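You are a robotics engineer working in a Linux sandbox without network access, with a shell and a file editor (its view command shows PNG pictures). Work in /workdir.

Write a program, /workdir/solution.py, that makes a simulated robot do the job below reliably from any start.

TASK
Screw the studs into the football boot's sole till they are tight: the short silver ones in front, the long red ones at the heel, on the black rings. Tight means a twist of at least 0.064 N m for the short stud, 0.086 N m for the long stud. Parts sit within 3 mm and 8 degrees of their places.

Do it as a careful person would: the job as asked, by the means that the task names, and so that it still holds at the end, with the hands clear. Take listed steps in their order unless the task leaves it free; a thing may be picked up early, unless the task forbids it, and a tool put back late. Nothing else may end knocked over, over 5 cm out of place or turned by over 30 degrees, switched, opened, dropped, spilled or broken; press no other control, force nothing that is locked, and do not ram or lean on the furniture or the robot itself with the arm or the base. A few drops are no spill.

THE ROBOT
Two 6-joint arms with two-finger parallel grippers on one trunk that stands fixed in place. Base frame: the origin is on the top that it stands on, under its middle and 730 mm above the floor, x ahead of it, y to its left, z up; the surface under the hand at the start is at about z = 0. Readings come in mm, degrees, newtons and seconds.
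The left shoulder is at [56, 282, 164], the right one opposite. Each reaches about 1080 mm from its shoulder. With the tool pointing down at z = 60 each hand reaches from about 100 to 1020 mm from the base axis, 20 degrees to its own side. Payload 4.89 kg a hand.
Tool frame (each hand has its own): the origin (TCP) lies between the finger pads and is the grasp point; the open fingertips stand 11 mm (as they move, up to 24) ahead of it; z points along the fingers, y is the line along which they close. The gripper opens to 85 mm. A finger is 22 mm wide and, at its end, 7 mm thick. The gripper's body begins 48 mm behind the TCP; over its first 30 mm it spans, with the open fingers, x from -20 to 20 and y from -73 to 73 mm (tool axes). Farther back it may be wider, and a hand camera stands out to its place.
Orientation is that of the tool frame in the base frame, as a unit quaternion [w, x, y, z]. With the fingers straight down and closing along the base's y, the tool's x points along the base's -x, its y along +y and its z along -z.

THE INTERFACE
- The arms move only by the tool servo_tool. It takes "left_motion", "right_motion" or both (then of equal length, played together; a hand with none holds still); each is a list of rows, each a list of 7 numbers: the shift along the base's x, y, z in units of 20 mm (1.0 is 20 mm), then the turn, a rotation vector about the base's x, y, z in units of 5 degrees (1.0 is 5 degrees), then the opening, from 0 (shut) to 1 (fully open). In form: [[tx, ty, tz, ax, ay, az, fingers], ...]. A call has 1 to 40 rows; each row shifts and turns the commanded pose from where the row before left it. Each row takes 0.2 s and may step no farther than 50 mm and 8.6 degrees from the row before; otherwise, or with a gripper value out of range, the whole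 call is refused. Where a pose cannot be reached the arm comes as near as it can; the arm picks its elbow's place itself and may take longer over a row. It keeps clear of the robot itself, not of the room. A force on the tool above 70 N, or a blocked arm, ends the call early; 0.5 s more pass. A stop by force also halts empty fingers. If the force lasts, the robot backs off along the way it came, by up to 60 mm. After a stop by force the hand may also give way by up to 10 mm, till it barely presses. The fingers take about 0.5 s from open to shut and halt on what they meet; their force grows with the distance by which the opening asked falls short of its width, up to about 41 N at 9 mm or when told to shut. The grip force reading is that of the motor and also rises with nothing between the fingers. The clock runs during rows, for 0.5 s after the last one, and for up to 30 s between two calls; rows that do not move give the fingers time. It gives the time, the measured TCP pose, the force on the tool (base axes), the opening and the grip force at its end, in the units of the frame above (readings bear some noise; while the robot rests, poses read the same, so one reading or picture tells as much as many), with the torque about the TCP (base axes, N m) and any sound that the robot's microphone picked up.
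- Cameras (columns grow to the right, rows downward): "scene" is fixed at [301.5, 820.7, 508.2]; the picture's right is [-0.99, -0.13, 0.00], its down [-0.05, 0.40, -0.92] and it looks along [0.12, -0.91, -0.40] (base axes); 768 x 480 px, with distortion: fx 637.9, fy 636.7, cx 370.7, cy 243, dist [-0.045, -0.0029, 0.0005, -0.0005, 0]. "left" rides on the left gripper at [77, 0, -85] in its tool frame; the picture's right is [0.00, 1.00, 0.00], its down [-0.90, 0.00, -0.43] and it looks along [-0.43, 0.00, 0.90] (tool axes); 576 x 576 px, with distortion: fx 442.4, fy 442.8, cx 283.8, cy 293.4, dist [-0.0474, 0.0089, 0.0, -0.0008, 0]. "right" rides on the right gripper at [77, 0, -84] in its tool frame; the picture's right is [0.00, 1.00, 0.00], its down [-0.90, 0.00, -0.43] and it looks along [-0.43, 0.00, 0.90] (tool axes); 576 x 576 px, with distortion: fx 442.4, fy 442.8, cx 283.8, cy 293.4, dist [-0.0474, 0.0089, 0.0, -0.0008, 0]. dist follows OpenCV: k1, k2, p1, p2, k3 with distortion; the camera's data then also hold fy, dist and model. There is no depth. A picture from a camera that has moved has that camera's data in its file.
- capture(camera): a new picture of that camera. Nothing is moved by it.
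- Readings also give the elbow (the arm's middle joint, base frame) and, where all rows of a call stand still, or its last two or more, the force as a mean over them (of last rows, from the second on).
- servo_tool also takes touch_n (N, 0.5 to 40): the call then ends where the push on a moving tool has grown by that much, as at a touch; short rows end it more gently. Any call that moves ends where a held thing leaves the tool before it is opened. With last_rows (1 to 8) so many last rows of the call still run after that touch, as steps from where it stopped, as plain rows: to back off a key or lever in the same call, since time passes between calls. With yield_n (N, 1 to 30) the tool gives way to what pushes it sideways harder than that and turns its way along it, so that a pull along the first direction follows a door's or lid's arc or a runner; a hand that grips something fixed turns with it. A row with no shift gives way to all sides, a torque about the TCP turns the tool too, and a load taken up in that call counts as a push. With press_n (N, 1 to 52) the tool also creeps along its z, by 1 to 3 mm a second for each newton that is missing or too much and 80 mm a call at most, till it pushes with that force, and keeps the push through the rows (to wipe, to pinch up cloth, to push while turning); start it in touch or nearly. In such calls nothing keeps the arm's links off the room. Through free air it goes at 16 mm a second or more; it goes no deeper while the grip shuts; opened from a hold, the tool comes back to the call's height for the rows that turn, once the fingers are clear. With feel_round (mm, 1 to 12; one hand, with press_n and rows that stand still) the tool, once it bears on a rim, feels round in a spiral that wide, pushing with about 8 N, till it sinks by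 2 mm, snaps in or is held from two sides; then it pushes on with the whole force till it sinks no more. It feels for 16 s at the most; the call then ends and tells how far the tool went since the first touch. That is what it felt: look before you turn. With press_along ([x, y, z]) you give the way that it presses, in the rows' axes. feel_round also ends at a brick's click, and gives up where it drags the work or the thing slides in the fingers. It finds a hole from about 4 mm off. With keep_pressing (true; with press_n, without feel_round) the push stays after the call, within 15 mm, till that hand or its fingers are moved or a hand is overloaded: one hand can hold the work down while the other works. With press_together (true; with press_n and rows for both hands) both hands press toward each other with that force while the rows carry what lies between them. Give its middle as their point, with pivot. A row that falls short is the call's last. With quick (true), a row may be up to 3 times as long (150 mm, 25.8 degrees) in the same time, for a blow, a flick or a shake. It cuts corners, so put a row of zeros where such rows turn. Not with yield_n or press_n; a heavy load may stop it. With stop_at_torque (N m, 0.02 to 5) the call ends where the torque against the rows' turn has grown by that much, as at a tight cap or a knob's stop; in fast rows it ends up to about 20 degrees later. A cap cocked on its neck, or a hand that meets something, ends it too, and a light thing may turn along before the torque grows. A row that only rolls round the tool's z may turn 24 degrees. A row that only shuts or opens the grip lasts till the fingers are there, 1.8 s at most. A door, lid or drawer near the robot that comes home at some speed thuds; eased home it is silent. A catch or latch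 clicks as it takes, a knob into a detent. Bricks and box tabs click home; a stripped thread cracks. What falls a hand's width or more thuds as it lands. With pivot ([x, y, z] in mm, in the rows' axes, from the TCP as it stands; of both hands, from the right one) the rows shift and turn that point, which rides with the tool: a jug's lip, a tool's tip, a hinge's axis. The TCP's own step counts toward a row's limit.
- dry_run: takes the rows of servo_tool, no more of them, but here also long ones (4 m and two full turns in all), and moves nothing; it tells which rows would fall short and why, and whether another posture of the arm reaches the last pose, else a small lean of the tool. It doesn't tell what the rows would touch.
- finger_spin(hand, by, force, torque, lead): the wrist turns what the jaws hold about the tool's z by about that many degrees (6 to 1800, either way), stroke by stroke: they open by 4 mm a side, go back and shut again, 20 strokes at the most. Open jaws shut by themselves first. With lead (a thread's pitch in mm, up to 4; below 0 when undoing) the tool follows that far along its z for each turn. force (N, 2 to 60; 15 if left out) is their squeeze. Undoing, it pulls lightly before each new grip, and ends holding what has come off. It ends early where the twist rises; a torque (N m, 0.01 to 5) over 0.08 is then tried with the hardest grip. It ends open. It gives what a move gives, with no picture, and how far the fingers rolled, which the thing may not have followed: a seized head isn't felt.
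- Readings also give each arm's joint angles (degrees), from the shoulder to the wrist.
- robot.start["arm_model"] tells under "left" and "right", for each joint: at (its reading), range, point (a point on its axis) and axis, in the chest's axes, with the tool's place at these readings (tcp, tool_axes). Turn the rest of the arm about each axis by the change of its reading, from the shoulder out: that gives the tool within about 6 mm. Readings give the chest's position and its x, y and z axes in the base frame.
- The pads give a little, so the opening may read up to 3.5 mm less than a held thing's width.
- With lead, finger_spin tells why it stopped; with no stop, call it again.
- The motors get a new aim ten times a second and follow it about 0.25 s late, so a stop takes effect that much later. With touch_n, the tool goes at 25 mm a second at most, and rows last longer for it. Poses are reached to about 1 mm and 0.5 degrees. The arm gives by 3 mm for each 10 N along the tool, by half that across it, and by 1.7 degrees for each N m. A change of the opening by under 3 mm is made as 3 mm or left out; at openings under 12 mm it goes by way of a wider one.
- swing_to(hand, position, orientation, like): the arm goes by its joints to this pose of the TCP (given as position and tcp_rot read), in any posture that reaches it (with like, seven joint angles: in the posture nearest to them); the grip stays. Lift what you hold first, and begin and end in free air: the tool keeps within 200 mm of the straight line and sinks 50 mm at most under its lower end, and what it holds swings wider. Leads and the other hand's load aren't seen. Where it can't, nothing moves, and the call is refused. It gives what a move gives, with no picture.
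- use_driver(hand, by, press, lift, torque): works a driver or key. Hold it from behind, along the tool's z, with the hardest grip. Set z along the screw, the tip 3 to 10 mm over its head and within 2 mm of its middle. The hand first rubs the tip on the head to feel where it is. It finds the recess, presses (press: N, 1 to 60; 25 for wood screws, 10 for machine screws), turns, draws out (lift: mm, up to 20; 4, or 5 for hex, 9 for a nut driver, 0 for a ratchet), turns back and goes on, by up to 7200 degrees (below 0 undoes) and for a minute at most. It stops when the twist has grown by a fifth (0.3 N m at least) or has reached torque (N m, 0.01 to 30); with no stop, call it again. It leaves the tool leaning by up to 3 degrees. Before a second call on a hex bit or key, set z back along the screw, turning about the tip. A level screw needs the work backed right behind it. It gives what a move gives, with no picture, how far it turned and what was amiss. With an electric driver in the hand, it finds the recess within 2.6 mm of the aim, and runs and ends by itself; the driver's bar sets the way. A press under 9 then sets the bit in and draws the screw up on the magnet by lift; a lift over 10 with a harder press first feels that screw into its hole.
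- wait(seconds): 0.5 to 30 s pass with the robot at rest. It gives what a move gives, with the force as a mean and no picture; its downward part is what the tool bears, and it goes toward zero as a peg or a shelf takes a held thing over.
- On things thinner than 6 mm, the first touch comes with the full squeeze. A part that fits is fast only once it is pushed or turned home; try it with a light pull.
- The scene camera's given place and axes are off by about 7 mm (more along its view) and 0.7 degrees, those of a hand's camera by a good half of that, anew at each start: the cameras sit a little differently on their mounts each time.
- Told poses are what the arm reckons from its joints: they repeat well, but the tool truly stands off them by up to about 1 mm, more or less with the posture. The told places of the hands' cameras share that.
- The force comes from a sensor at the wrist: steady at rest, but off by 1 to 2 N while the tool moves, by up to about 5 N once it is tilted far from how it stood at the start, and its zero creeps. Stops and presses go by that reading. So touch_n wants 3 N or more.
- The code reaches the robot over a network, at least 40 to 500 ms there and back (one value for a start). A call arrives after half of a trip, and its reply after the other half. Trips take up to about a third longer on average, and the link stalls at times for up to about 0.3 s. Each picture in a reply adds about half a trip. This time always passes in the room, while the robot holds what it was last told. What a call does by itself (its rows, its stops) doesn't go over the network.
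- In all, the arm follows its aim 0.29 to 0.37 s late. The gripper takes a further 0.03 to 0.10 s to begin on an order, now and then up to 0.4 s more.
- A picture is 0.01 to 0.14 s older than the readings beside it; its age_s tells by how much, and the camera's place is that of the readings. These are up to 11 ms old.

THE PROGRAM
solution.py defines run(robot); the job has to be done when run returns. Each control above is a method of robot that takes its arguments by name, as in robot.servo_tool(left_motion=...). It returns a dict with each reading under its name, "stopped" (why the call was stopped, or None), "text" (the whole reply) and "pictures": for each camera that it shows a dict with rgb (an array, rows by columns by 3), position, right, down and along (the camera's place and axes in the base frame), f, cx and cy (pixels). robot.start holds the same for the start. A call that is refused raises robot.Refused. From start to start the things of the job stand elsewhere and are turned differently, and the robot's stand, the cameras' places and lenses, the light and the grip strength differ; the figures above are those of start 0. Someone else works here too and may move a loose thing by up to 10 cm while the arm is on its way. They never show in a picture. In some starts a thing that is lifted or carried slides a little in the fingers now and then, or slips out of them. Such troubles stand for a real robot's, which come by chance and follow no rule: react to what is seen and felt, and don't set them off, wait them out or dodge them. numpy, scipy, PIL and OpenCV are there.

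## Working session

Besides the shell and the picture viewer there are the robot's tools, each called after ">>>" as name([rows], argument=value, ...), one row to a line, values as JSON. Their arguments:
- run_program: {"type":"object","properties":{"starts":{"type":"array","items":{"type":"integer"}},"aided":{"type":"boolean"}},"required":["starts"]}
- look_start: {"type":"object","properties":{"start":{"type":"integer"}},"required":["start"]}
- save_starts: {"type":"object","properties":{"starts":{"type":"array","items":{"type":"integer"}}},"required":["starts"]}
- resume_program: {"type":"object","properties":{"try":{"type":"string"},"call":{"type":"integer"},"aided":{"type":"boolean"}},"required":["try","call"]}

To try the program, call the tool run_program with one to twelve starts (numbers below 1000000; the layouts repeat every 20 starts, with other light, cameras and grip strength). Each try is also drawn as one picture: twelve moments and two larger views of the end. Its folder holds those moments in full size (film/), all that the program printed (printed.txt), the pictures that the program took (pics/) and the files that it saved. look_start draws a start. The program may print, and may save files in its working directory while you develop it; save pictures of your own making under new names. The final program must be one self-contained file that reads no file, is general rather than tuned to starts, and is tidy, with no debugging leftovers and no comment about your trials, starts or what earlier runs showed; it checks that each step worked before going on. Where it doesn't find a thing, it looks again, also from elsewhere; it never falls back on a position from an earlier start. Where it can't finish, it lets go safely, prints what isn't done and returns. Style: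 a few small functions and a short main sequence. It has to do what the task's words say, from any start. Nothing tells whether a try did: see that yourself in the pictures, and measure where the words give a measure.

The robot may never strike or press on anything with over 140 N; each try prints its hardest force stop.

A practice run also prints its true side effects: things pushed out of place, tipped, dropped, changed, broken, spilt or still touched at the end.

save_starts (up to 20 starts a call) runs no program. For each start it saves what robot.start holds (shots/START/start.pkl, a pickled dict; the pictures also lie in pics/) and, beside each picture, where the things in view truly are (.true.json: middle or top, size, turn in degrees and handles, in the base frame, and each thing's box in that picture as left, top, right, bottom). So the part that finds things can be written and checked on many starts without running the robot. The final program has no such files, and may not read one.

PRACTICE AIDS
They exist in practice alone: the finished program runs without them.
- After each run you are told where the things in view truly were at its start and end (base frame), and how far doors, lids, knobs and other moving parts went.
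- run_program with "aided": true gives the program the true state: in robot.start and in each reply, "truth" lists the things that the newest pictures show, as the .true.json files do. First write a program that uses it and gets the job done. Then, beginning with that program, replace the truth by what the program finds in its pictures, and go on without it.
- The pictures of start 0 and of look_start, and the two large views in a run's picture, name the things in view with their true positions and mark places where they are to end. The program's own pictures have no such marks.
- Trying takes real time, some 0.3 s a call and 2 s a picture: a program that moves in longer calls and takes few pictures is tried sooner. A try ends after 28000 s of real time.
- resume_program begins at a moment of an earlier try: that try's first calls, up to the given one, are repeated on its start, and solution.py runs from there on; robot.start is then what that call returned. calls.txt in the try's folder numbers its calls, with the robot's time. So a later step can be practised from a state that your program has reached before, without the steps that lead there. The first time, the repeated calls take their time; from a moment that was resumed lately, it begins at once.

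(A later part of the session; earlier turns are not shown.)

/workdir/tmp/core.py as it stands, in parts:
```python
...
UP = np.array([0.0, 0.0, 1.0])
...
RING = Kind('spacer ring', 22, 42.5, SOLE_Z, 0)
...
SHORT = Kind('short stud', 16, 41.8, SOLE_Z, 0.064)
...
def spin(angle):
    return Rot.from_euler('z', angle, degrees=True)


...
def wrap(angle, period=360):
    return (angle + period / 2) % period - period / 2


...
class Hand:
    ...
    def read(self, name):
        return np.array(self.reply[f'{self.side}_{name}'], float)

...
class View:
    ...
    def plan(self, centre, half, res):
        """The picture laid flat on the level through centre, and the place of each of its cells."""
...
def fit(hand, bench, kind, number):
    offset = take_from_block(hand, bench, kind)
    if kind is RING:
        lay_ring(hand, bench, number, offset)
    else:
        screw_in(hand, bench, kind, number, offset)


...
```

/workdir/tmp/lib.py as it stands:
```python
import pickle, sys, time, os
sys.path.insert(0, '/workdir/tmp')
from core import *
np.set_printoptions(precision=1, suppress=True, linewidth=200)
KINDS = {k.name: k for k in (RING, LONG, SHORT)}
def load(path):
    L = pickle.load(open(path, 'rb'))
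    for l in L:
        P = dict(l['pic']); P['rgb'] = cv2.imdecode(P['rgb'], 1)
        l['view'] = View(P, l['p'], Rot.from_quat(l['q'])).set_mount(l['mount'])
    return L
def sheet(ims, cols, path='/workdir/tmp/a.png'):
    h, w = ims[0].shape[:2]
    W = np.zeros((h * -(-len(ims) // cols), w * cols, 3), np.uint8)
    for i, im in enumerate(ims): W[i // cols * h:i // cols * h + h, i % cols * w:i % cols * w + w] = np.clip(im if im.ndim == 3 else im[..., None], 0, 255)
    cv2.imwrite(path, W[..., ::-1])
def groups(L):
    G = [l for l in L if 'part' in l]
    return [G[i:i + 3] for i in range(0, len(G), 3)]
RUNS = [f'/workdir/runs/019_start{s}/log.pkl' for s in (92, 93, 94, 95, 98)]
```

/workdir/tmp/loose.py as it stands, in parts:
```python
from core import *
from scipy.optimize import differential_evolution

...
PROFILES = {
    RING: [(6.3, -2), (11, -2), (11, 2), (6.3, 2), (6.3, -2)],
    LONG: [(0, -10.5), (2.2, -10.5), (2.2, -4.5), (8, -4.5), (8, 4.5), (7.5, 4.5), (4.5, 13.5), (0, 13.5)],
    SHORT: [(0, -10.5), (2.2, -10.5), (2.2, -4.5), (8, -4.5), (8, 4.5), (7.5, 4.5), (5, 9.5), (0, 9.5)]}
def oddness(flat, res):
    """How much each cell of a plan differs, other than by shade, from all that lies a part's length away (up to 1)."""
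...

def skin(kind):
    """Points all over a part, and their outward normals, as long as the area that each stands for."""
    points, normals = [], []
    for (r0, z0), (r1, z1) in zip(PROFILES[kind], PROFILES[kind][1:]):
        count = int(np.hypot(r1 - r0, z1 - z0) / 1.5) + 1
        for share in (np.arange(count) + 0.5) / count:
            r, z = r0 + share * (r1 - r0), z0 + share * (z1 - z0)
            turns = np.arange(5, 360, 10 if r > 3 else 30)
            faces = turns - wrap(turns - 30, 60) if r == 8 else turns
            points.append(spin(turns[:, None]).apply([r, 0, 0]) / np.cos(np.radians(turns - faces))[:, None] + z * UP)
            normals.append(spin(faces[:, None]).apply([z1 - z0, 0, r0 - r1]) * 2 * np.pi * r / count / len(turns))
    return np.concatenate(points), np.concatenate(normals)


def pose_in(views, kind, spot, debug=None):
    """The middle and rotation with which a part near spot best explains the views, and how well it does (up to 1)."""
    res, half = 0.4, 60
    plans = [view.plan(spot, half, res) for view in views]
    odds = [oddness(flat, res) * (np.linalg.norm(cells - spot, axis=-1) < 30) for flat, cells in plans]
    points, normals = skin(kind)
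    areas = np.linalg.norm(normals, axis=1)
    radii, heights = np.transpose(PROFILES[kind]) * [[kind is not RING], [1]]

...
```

```bash
cd /workdir/tmp; python - <<'EOF'
s = open('loose.py').read()
old = s[s.index("def pose_in("):]
new = '''def grain(flat):
    """The edges in a plan, as complex numbers at twice their normal's angle; a clear edge has length 1."""
    dy, dx = np.gradient(np.log(cv2.GaussianBlur(flat, (0, 0), 0.8) + 20), axis=(0, 1))
    return ((dx + 1j * dy) ** 2).sum(-1) / ((dx ** 2 + dy ** 2).sum(-1) + EPS ** 2)

EPS = 0.06
LAM = 0.002

def edges(kind):
    """The two ends of short pieces of a part's edges."""
    pieces = []
    for r, z in PROFILES[kind]:
        if r not in (0, 7.5) and (r, z) != (2.2, -4.5):
            turns = np.arange(0, 361, 10 if r > 3 else 30)
            rim = spin(turns[:, None]).apply([r, 0, 0]) / np.cos(np.radians(wrap(turns - 30, 60) * (r == 8)))[:, None] + z * UP
            pieces += zip(rim, rim[1:])
            if (r, z) == (8, -4.5):
                pieces += [(corner + h * UP, corner + (h + 1) * UP) for corner in rim[:-1:6] for h in range(9)]
    return np.array(pieces)


def pose_in(views, kind, spot, debug=None):
    """The middle and rotation with which a part near spot best explains the views, and how well it does (up to 1)."""
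    res, half = 0.4, 60
    plans = [view.plan(spot, half, res) for view in views]
    odds = [oddness(flat, res) * (np.linalg.norm(cells - spot, axis=-1) < 30) for flat, cells in plans]
    grains = [grain(flat) for flat, cells in plans]
    points, normals = skin(kind)
    areas = np.linalg.norm(normals, axis=1)
    radii, heights = np.transpose(PROFILES[kind]) * [[kind is not RING], [1]]
    pieces = edges(kind)

    def project(view, points, turn, x):
        places = points @ turn.transpose(0, 2, 1) + x[:3].T[:, None]
        rays = view.place - places
        rays /= np.linalg.norm(rays, axis=-1, keepdims=True)
        onward = points + np.multiply.outer([2, 5, 9], rays @ turn)
        hidden = np.hypot(onward[..., 0], onward[..., 1]) < np.interp(onward[..., 2], heights, radii)
        return (places + rays * (spot[2] - places[..., 2:]) / rays[..., 2:] - spot + half) / res, rays, ~hidden.any(0)

    def misfit(x, parts=False):
        turn = Rot.from_euler('ZYZ', x[3:].T, degrees=True).as_matrix()
        facing = normals @ turn.transpose(0, 2, 1) / areas[:, None]
        total = edge = 0
        for view, odd, g in zip(views, odds, grains):
            cell, rays, free = project(view, points, turn, x)
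            cosine = np.maximum((rays * facing).sum(-1), 0)
            shown = areas * cosine * free
            ink = np.clip(0.55 + 0.9 * (2 * cosine * facing[..., 2] - rays[..., 2]), 0.2, 1) if kind is SHORT else 1
            seen = map_coordinates(odd, [cell[..., 1], cell[..., 0]], order=1)
            total += (shown * ink * seen).sum(1) / np.sqrt((shown * ink ** 2).sum(1) * (odd ** 2).sum() + 1) / res
            a, _, fa = project(view, pieces[:, 0], turn, x)
            b, _, fb = project(view, pieces[:, 1], turn, x)
            mid, way = (a + b) / 2, (b - a) @ [1, 1j, 0]
            along = -(map_coordinates(g, [mid[..., 1], mid[..., 0]], order=1) * way.conj() ** 2).real / (abs(way) + 1e-6) * res
            edge += (along * fa * fb).sum(1)
        if parts: return total / len(views), edge / len(views)
        return -(total + LAM * edge) / len(views)

    box = [*zip(spot - [14, 14, 20], spot + [14, 14, 20]), (-200, 200)]
    fits = [differential_evolution(misfit, box + [(tilt, tilt), (roll, roll)], strategy='rand1bin', recombination=0.9, mutation=(0.3, 0.8), popsize=12, maxiter=120, tol=0.002, seed=0, polish=False, vectorized=True, updating='deferred')
            for tilt, roll in [(0, 0), (40, 30), (90, 30), (110, 30), (180, 0)]]
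    best = min(fits, key=lambda fit: fit.fun)
    if debug is not None:
        pp = np.array([np.ravel(misfit(f.x[:, None], True)) for f in fits]).T * [[100], [1]]
        debug['all'] = ' '.join(f'{a:.0f}/{b:.0f}' for a, b in pp.T)
        debug.update(odds=odds, plans=plans, x=best.x, nit=best.nit)
    return best.x[:3], Rot.from_euler('ZYZ', best.x[3:], degrees=True), -best.fun
'''
s = s.replace(old, new)
open('loose.py','w').write(s)
EOF
python t6.py short
```

```text
92 190 0 -> [111.4   0.    0. ] [ 0.2 -0.9 -0.1] 70/88 69/36 72/28 69/28 74/65 q0.87 it65 6s
92 190 90 -> [-64.2  90.   30. ] [ 0.2 -0.3 -0.2] 61/43 64/34 67/65 62/33 65/33 q0.80 it41 5s
92 165 90 -> [-187.3   40.    30. ] [-12.6   3.3  -4.5] 46/18 55/15 54/14 51/19 54/12 q0.58 it71 7s
92 85 90 -> [152.7  90.   30. ] [-9.2  1.9 -2. ] 41/30 48/9 49/13 48/9 46/25 q0.52 it52 7s
92 165 90 -> [-151.7   90.    30. ] [ 0.1 -0.2 -0.5] 77/28 83/37 86/52 80/22 87/22 q0.96 it44 4s
92 85 90 -> [-150.9   90.    30. ] [ 0.4 -0.3 -0.5] 75/32 76/30 82/63 74/29 81/21 q0.95 it50 5s
93 165 43 -> [185.9  40.   30. ] [-0.2 -0.3 -0. ] 57/26 54/55 58/19 59/18 57/25 q0.65 it67 6s
93 165 90 -> [-151.9   90.    30. ] [ 0.6  0.2 -0.2] 77/32 82/35 86/59 79/27 87/21 q0.97 it46 4s
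93 85 90 -> [-151.9   90.    30. ] [0.6 0.2 0. ] 77/32 78/29 85/64 78/25 83/23 q0.98 it51 5s
93 165 90 -> [82.7 90.  30. ] [ 0.2 -0.6  0.2] 50/29 54/25 58/51 53/23 53/21 q0.68 it40 5s
93 85 90 -> [83.1 90.  30. ] [-0.  -0.5 -0.1] 46/27 48/21 53/60 47/28 48/19 q0.65 it52 6s
94 165 90 -> [-111.9   90.    30. ] [0.3 0.5 0.5] 76/27 81/28 86/44 80/25 82/18 q0.95 it39 3s
94 85 90 -> [-111.6   90.    30. ] [0.  0.4 0.6] 77/30 79/26 86/55 79/29 81/21 q0.97 it46 4s
94 190 37 -> [25. 40. 30.] [-1.5  0.3 -0.5] 62/36 69/69 65/30 63/25 69/32 q0.83 it43 5s
94 165 90 -> [-32.6  90.   30. ] [-0.6  0.1 -0.5] 77/30 82/30 86/43 79/19 84/19 q0.94 it39 4s
94 165 90 -> [52.6 90.  30. ] [-0.2  0.4  0.4] 79/28 84/24 89/46 82/26 85/12 q0.98 it38 3s
94 85 90 -> [52.6 90.  30. ] [0.  0.2 0.1] 79/26 79/23 87/52 79/22 81/15 q0.97 it46 4s
95 165 114 -> [ 38.1 110.   30. ] [ 0.4  0.6 -1.1] 75/17 81/19 83/10 86/33 81/13 q0.92 it45 4s
95 85 114 -> [ 41.7 110.   30. ] [ 0.6  0.3 -0.1] 75/8 79/12 79/16 83/30 80/10 q0.89 it38 4s
95 165 90 -> [106.6  90.   30. ] [-0.7  0.1 -0.7] 72/30 78/27 84/42 77/20 76/22 q0.92 it34 4s
95 165 90 -> [60.6 90.  30. ] [-0.1  0.3 -0.8] 58/31 60/27 59/53 61/31 59/19 q0.70 it39 4s
95 165 90 -> [-164.8   90.    30. ] [ 0.5  0.1 -0.4] 77/33 84/27 87/46 82/19 87/20 q0.96 it48 4s
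95 85 90 -> [195.1  90.   30. ] [ 0.7  0.  -0.3] 74/36 76/31 82/59 76/24 80/25 q0.94 it56 4s
98 165 90 -> [-69.7  90.   30. ] [0.3 0.9 0.6] 77/26 84/22 90/43 83/20 83/17 q0.99 it39 4s
98 85 90 -> [-69.6  90.   30. ] [ 0.3  0.6 -0.4] 75/26 76/26 86/51 77/21 78/18 q0.96 it48 4s
98 190 90 -> [-44.2  90.   30. ] [-0.3  0.3 -0.4] 53/31 56/28 60/59 55/26 59/21 q0.72 it39 4s
98 190 0 -> [180.1 180.    0. ] [-0.7  0.3  0.2] 69/74 71/31 70/27 68/27 73/56 q0.84 it57 5s
98 165 180 -> [126.1 180.    0. ] [-0.4  0.2  0.3] 76/61 82/35 80/18 76/21 91/64 q1.04 it44 4s
98 85 180 -> [-115.3  180.     0. ] [-0.3  0.1  0.2] 75/75 77/32 77/17 74/18 89/73 q1.03 it60 5s
```

View /workdir/tmp/a.png

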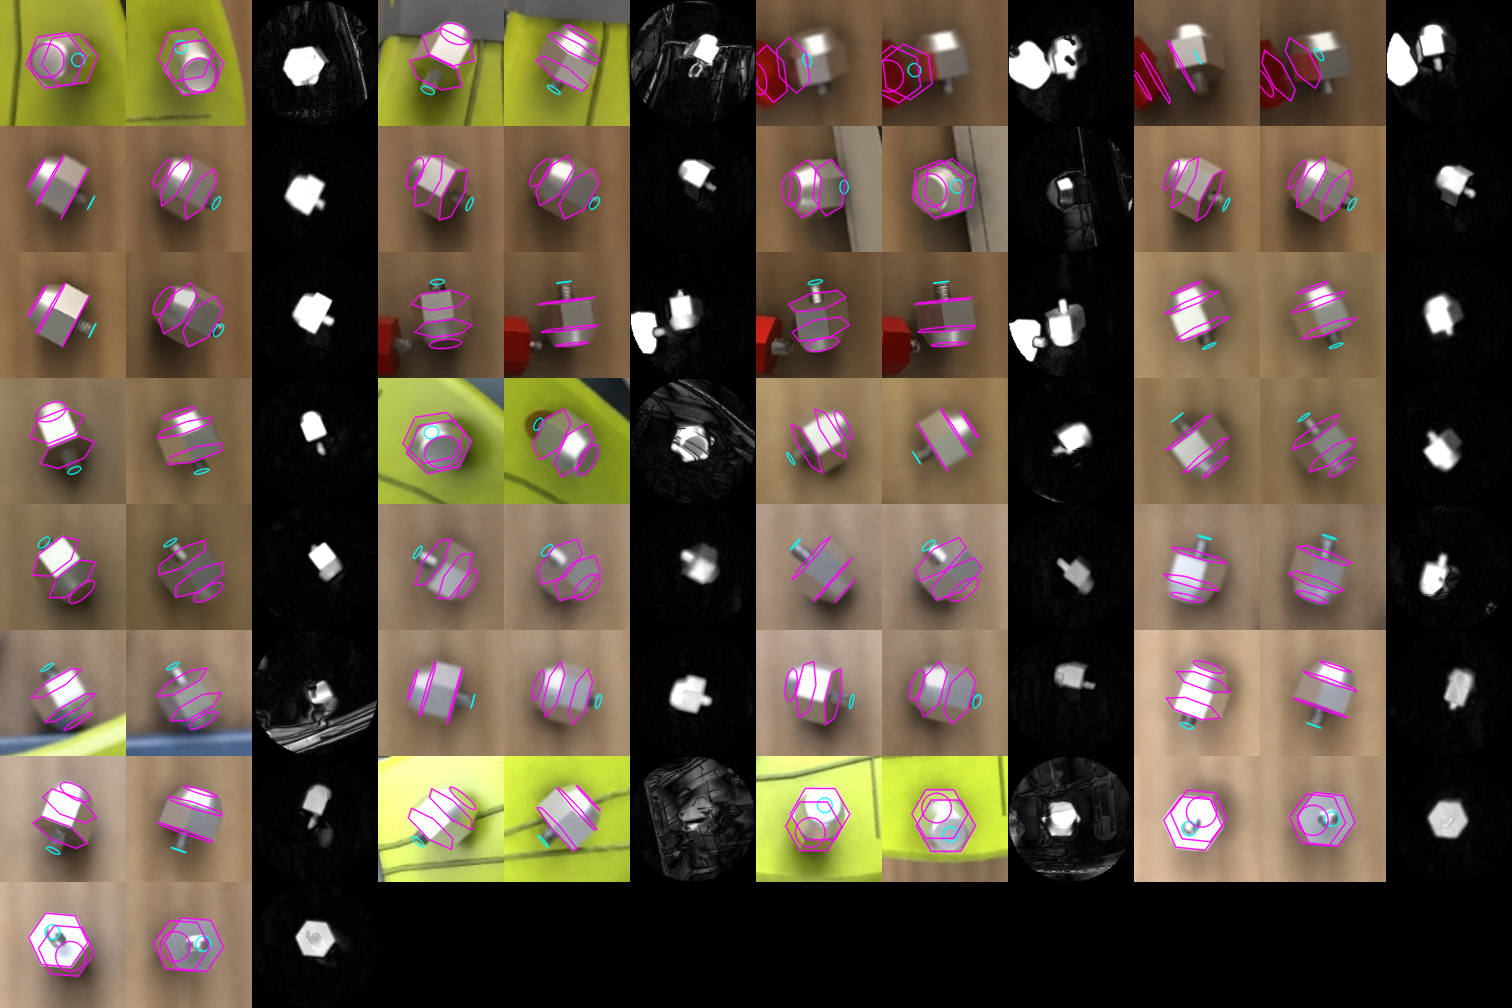

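```bash
cd /workdir/tmp; cp loose.py loose_skin.py; python - <<'EOF'
s = open('loose.py').read()
s = s[:s.index("def skin(")] + s[s.index("def grain("):s.index("def pose_in(")]
s += '''
BASE = float(os.environ.get('BASE', 0.15)); BLOB = float(os.environ.get('BLOB', 100)); EPS = float(os.environ.get('EPS', 0.06)); POP = int(os.environ.get('POP', 15))

def pose_in(views, kind, spot, debug=None):
    """The middle and rotation with which a part near spot best explains the views, and how well it does."""
    res, half = 0.4, 60
    flats = [view.plan(spot, half, res)[0] for view in views]
    blobs = [cv2.GaussianBlur(oddness(flat, res), (0, 0), 7 / res) for flat in flats]
    grains = [grain(flat) for flat in flats]
    radii, heights = np.transpose(PROFILES[kind]) * [[kind is not RING], [1]]
    pieces = edges(kind)

    def misfit(x, parts=False):
        turn = Rot.from_euler('ZYZ', x[3:].T, degrees=True).as_matrix()
        middle = x[:3].T[:, None]
        ends = pieces.transpose(1, 0, 2)[:, None] @ turn.transpose(0, 2, 1) + middle
        total = edge = 0
        for view, blob, g in zip(views, blobs, grains):
            def cell(p):
                return ((view.place - spot + (p - view.place) * (spot[2] - view.place[2]) / (p[..., 2:] - view.place[2]) + half) / res) @ [1, 1j, 0]
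            toward = (view.place - spot) @ turn / np.linalg.norm(view.place - spot)
            onward = pieces.mean(1) + np.multiply.outer([2, 5, 9], toward[:, None])
            shown = (np.hypot(onward[..., 0], onward[..., 1]) > np.interp(onward[..., 2], heights, radii)).all(0)
            a, b = cell(ends)
            mid, way = (a + b) / 2, b - a
            along = -(map_coordinates(g, [mid.imag, mid.real], order=1) * np.exp(-2j * np.angle(way))).real
            edge += ((along - BASE) * abs(way) * shown).sum(1) * res
            c = cell(middle[:, 0])
            total += map_coordinates(blob, [c.imag, c.real], order=1) / blob[75:-75, 75:-75].max()
        if parts: return total / len(views), edge / len(views)
        return -(BLOB * total + edge) / len(views)

    box = [*zip(spot - [14, 14, 20], spot + [14, 14, 20]), (-200, 200)]
    fits = [differential_evolution(misfit, box + [(tilt, tilt), (roll, roll)], strategy='rand1bin', recombination=0.9, mutation=(0.3, 0.8), popsize=POP, maxiter=150, tol=0.002, seed=0, polish=False, vectorized=True, updating='deferred')
            for tilt, roll in ([(0, 0), (40, 30), (90, 30), (110, 30), (180, 0)] if kind is not RING else [(0, 0), (30, 0)])]
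    best = min(fits, key=lambda fit: fit.fun)
    if debug is not None:
        pp = np.array([np.ravel(misfit(f.x[:, None], True)) for f in fits]).T * [[100], [1]]
        debug['all'] = ' '.join(f'{a:.0f}/{b:.0f}' for a, b in pp.T)
        debug.update(odds=blobs, x=best.x, nit=best.nit)
    return best.x[:3], Rot.from_euler('ZYZ', best.x[3:], degrees=True), -best.fun
'''
s = s.replace("from core import *", "from core import *\nimport os")
open('loose.py','w').write(s)
EOF
python t6.py short
```

```text
92 190 0 -> [-8.2  0.   0. ] [ 0.2 -0.8 -0.1] 94/65 99/18 97/18 98/18 93/48 q159.38 it79 2s
92 190 90 -> [-63.4  90.   30. ] [ 0.2 -0.2  0.1] 98/24 96/21 96/48 99/24 98/18 q143.56 it51 2s
92 165 90 -> [132.3 110.   30. ] [-12.6   4.   -1.3] 93/-2 93/-3 92/-1 92/1 93/-4 q93.16 it91 2s
92 85 90 -> [-102.   90.   30.] [-0.5  0.3 -0.1] 64/11 73/3 63/45 69/16 67/8 q107.07 it86 3s
92 165 90 -> [-149.4   90.    30. ] [ 0.3 -0.2 -0.2] 99/11 97/20 97/37 99/12 98/12 q133.77 it49 2s
92 85 90 -> [-150.   90.   30.] [ 0.4 -0.2 -0.3] 95/12 96/11 95/47 98/13 98/12 q142.00 it53 2s
93 165 43 -> [-178.1   40.    30. ] [-0.4  0.2 -0.1] 89/16 87/50 86/8 88/9 88/17 q137.42 it73 2s
93 165 90 -> [-151.   90.   30.] [ 0.5  0.2 -0.2] 97/13 98/18 97/43 99/11 97/11 q139.71 it55 2s
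93 85 90 -> [-151.3   90.    30. ] [0.6 0.3 0.1] 96/12 96/11 95/48 98/11 98/14 q143.80 it64 2s
93 165 90 -> [82.8 90.  30. ] [ 0.2 -0.6  0.1] 64/9 65/6 63/35 65/9 64/5 q97.10 it66 3s
93 85 90 -> [80.7 90.  30. ] [-0.1 -0.6 -0. ] 64/5 61/5 62/43 71/-1 65/3 q104.95 it111 4s
94 165 90 -> [-112.6   90.    30. ] [0.2 0.6 1.1] 97/9 94/14 96/28 99/13 99/3 q123.24 it51 2s
94 85 90 -> [-112.1   90.    30. ] [-0.   0.4  0.6] 95/10 96/8 94/39 98/16 99/5 q133.03 it59 2s
94 190 37 -> [24.4 40.  30. ] [-1.4  0.3 -0.3] 98/17 98/49 98/12 98/12 93/22 q147.84 it51 2s
94 165 90 -> [-32.3  90.   30. ] [-0.6  0.3  0. ] 98/13 96/14 96/27 98/13 98/10 q123.28 it46 2s
94 165 90 -> [51. 90. 30.] [-0.1  0.3  0.7] 96/11 96/6 98/29 95/12 96/3 q127.09 it58 2s
94 85 90 -> [52.1 90.  30. ] [0.  0.2 0.1] 96/5 96/5 97/34 97/11 96/2 q130.92 it55 2s
95 165 114 -> [ 36.6 110.   30. ] [ 0.4  0.7 -0.5] 99/-5 99/2 97/-2 99/15 98/-2 q113.64 it50 2s
95 85 114 -> [ 39. 110.  30.] [ 0.7  0.6 -0. ] 99/-4 98/5 100/-5 99/15 99/-2 q114.42 it53 2s
95 165 90 -> [105.7  90.   30. ] [-0.5  0.3 -0.1] 97/13 98/8 98/27 98/12 96/8 q124.73 it46 2s
95 165 90 -> [60.4 90.  30. ] [-0.2  0.3 -0.8] 88/11 89/10 85/36 89/15 88/8 q120.65 it46 2s
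95 165 90 -> [194.7  90.   30. ] [ 0.6  0.3 -0.1] 97/13 97/17 97/30 99/11 97/11 q126.46 it59 2s
95 85 90 -> [-164.7   90.    30. ] [ 0.7  0.  -0.2] 96/15 96/12 95/42 98/13 97/11 q137.00 it55 2s
98 165 90 -> [-68.9  90.   30. ] [0.4 1.  0.5] 98/6 92/11 97/27 99/5 97/6 q124.04 it56 2s
98 85 90 -> [-69.3  90.   30. ] [ 0.4  0.8 -0.2] 98/7 98/4 95/34 99/6 98/8 q128.81 it55 2s
98 190 90 -> [-43.3  90.   30. ] [-0.3  0.3 -0.3] 65/12 63/12 63/42 66/16 66/7 q104.89 it55 2s
98 190 0 -> [61.  0.  0.] [-0.7  0.4 -0.1] 97/55 98/16 99/14 98/16 97/39 q151.25 it76 2s
98 165 180 -> [-114.  180.    0.] [-0.4  0.1  0.5] 99/43 100/17 99/6 100/6 99/48 q147.63 it73 2s
98 85 180 -> [-115.1  180.     0. ] [-0.3  0.1  0.2] 97/54 98/15 97/5 97/9 97/55 q151.37 it87 3s
```

```bash
cd /workdir/tmp; export BASE=0.25; (python t6.py spacer > /tmp/ring.txt; python t6.py short | grep -v " 90 -> .*90\. *30" > /tmp/short.txt) & python - <<'EOF' > /tmp/long.txt
import sys, runpy, lib
lib.sheet.__defaults__ = ('/workdir/tmp/a1.png',)
sys.argv = ['t6.py', 'long']; runpy.run_path('t6.py', run_name='__main__')
EOF
wait; cat /tmp/long.txt /tmp/ring.txt /tmp/short.txt
```

```text
92 165 105 -> [ 49.7 110.   30. ] [-0.4 -0.6 -0.1] 97/-2 99/3 95/2 90/24 97/2 q113.64 it99 2s
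92 85 105 -> [ 49.7 110.   30. ] [-0.8 -0.7 -0.3] 92/0 97/3 97/2 91/29 96/-1 q119.33 it80 2s
92 165 105 -> [ 32.8 110.   30. ] [-0.7 -0.2 -0.6] 99/5 99/9 98/12 95/27 98/1 q122.48 it81 2s
93 165 90 -> [-175.8   90.    30. ] [-0.6 -0.2  0.1] 98/5 98/4 96/32 100/3 98/10 q128.28 it67 2s
93 85 90 -> [184.5  90.   30. ] [-0.5 -0.4 -0.1] 98/2 98/2 97/38 100/3 98/9 q134.85 it60 2s
93 165 90 -> [-33.1  90.   30. ] [-0.2  0.6 -0. ] 99/10 98/5 95/33 99/1 99/15 q128.23 it57 2s
94 165 90 -> [-143.6   90.    30. ] [-0.4  0.2  0.3] 99/7 98/6 94/22 99/0 99/14 q116.79 it61 2s
94 165 105 -> [ 68.4 110.   30. ] [-0.7 -0.1  0. ] 98/2 100/9 98/4 95/29 97/6 q123.90 it71 2s
94 85 105 -> [ 68.9 110.   30. ] [-0.7 -0.1  0.8] 93/3 99/7 98/5 95/28 97/3 q123.66 it66 2s
95 190 0 -> [-60.   0.   0.] [-0.2  0.4  0.1] 100/50 100/10 97/9 95/14 100/39 q150.04 it87 2s
95 165 90 -> [-152.3   90.    30. ] [  5.9  -6.5 -19.8] 81/-10 85/-9 90/-13 92/-15 81/-10 q77.35 it52 3s
95 85 90 -> [-184.7  110.    30. ] [ 11.1  -8.6 -22.3] 91/-30 92/-25 92/-23 92/-21 92/-28 q71.12 it74 2s
98 190 105 -> [130. 110.  30.] [-0.   0.4  0.1] 95/7 99/8 99/12 96/32 96/9 q127.38 it60 2s
98 165 105 -> [125. 110.  30.] [0.5 0.1 0.2] 98/7 100/13 97/14 94/31 98/6 q124.36 it71 2s
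98 85 105 -> [124.4 110.   30. ] [-0.3  1.  -2. ] 98/14 99/27 97/22 98/43 95/12 q140.83 it51 2s
92 165 0 -> [-115.6    0.     0. ] [-0.5 -0.8  2.8] 92/105 92/77 q197.41 it32 1s
92 165 0 -> [51.6  0.   0. ] [-0.4 -0.6  2.7] 99/87 100/65 q186.59 it37 1s
93 165 180 -> [165.   0.   0.] [-0.  -0.5  2.7] 100/100 100/73 q199.37 it32 1s
93 165 0 -> [-24.8   0.    0. ] [0.  0.1 2.1] 100/117 100/81 q216.72 it30 1s
94 165 0 -> [-109.3    0.     0. ] [-0.3  0.7  2.9] 100/112 100/80 q211.43 it29 1s
94 165 0 -> [45.8  0.   0. ] [-0.8  1.2  2.5] 100/108 100/76 q207.65 it28 1s
95 165 180 -> [56.7  0.   0. ] [-0.5  1.1  1.1] 99/105 98/77 q203.94 it29 1s
95 190 0 -> [-21.2   0.    0. ] [-1.   0.3  1.2] 95/45 95/34 q140.43 it41 1s
98 165 0 -> [60.1  0.   0. ] [-0.1  0.2  2.3] 60/85 80/49 q145.12 it56 1s
98 165 166 -> [57.7  0.   0. ] [-0.9 -0.3  0.9] 71/105 72/80 q176.22 it36 1s
92 190 0 -> [-68.8   0.    0. ] [ 0.2 -0.8 -0. ] 94/50 98/4 98/5 97/8 94/34 q144.27 it88 2s
92 165 90 -> [132.6 110.   30. ] [-12.6   4.1  -1.4] 93/-16 93/-16 92/-12 92/-11 94/-16 q81.48 it81 3s
93 165 43 -> [182.  40.  30.] [-0.4  0.3 -0.2] 88/2 87/37 86/-3 88/-4 89/5 q124.01 it66 2s
94 190 37 -> [24.3 40.  30. ] [-1.5  0.4 -0.2] 98/2 98/36 99/0 98/0 93/9 q134.52 it53 2s
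95 165 114 -> [ 36.7 110.   30. ] [ 0.4  0.7 -0.4] 99/-19 99/-11 98/-13 99/3 98/-15 q101.73 it42 2s
95 85 114 -> [ 38.5 110.   30. ] [0.7 0.7 0.1] 99/-18 97/-7 98/-11 99/3 99/-15 q102.53 it57 2s
98 190 0 -> [-178.4    0.     0. ] [-0.7  0.4 -0.2] 97/40 98/2 99/2 98/4 97/26 q136.89 it86 2s
98 165 180 -> [126.1 180.    0. ] [-0.4  0.1  0.5] 99/29 100/4 100/-5 100/-6 99/37 q135.71 it62 2s
98 85 180 -> [  4.6 180.    0. ] [-0.3  0.1  0.1] 97/40 98/2 96/-6 97/-3 97/42 q139.01 it89 3s
```

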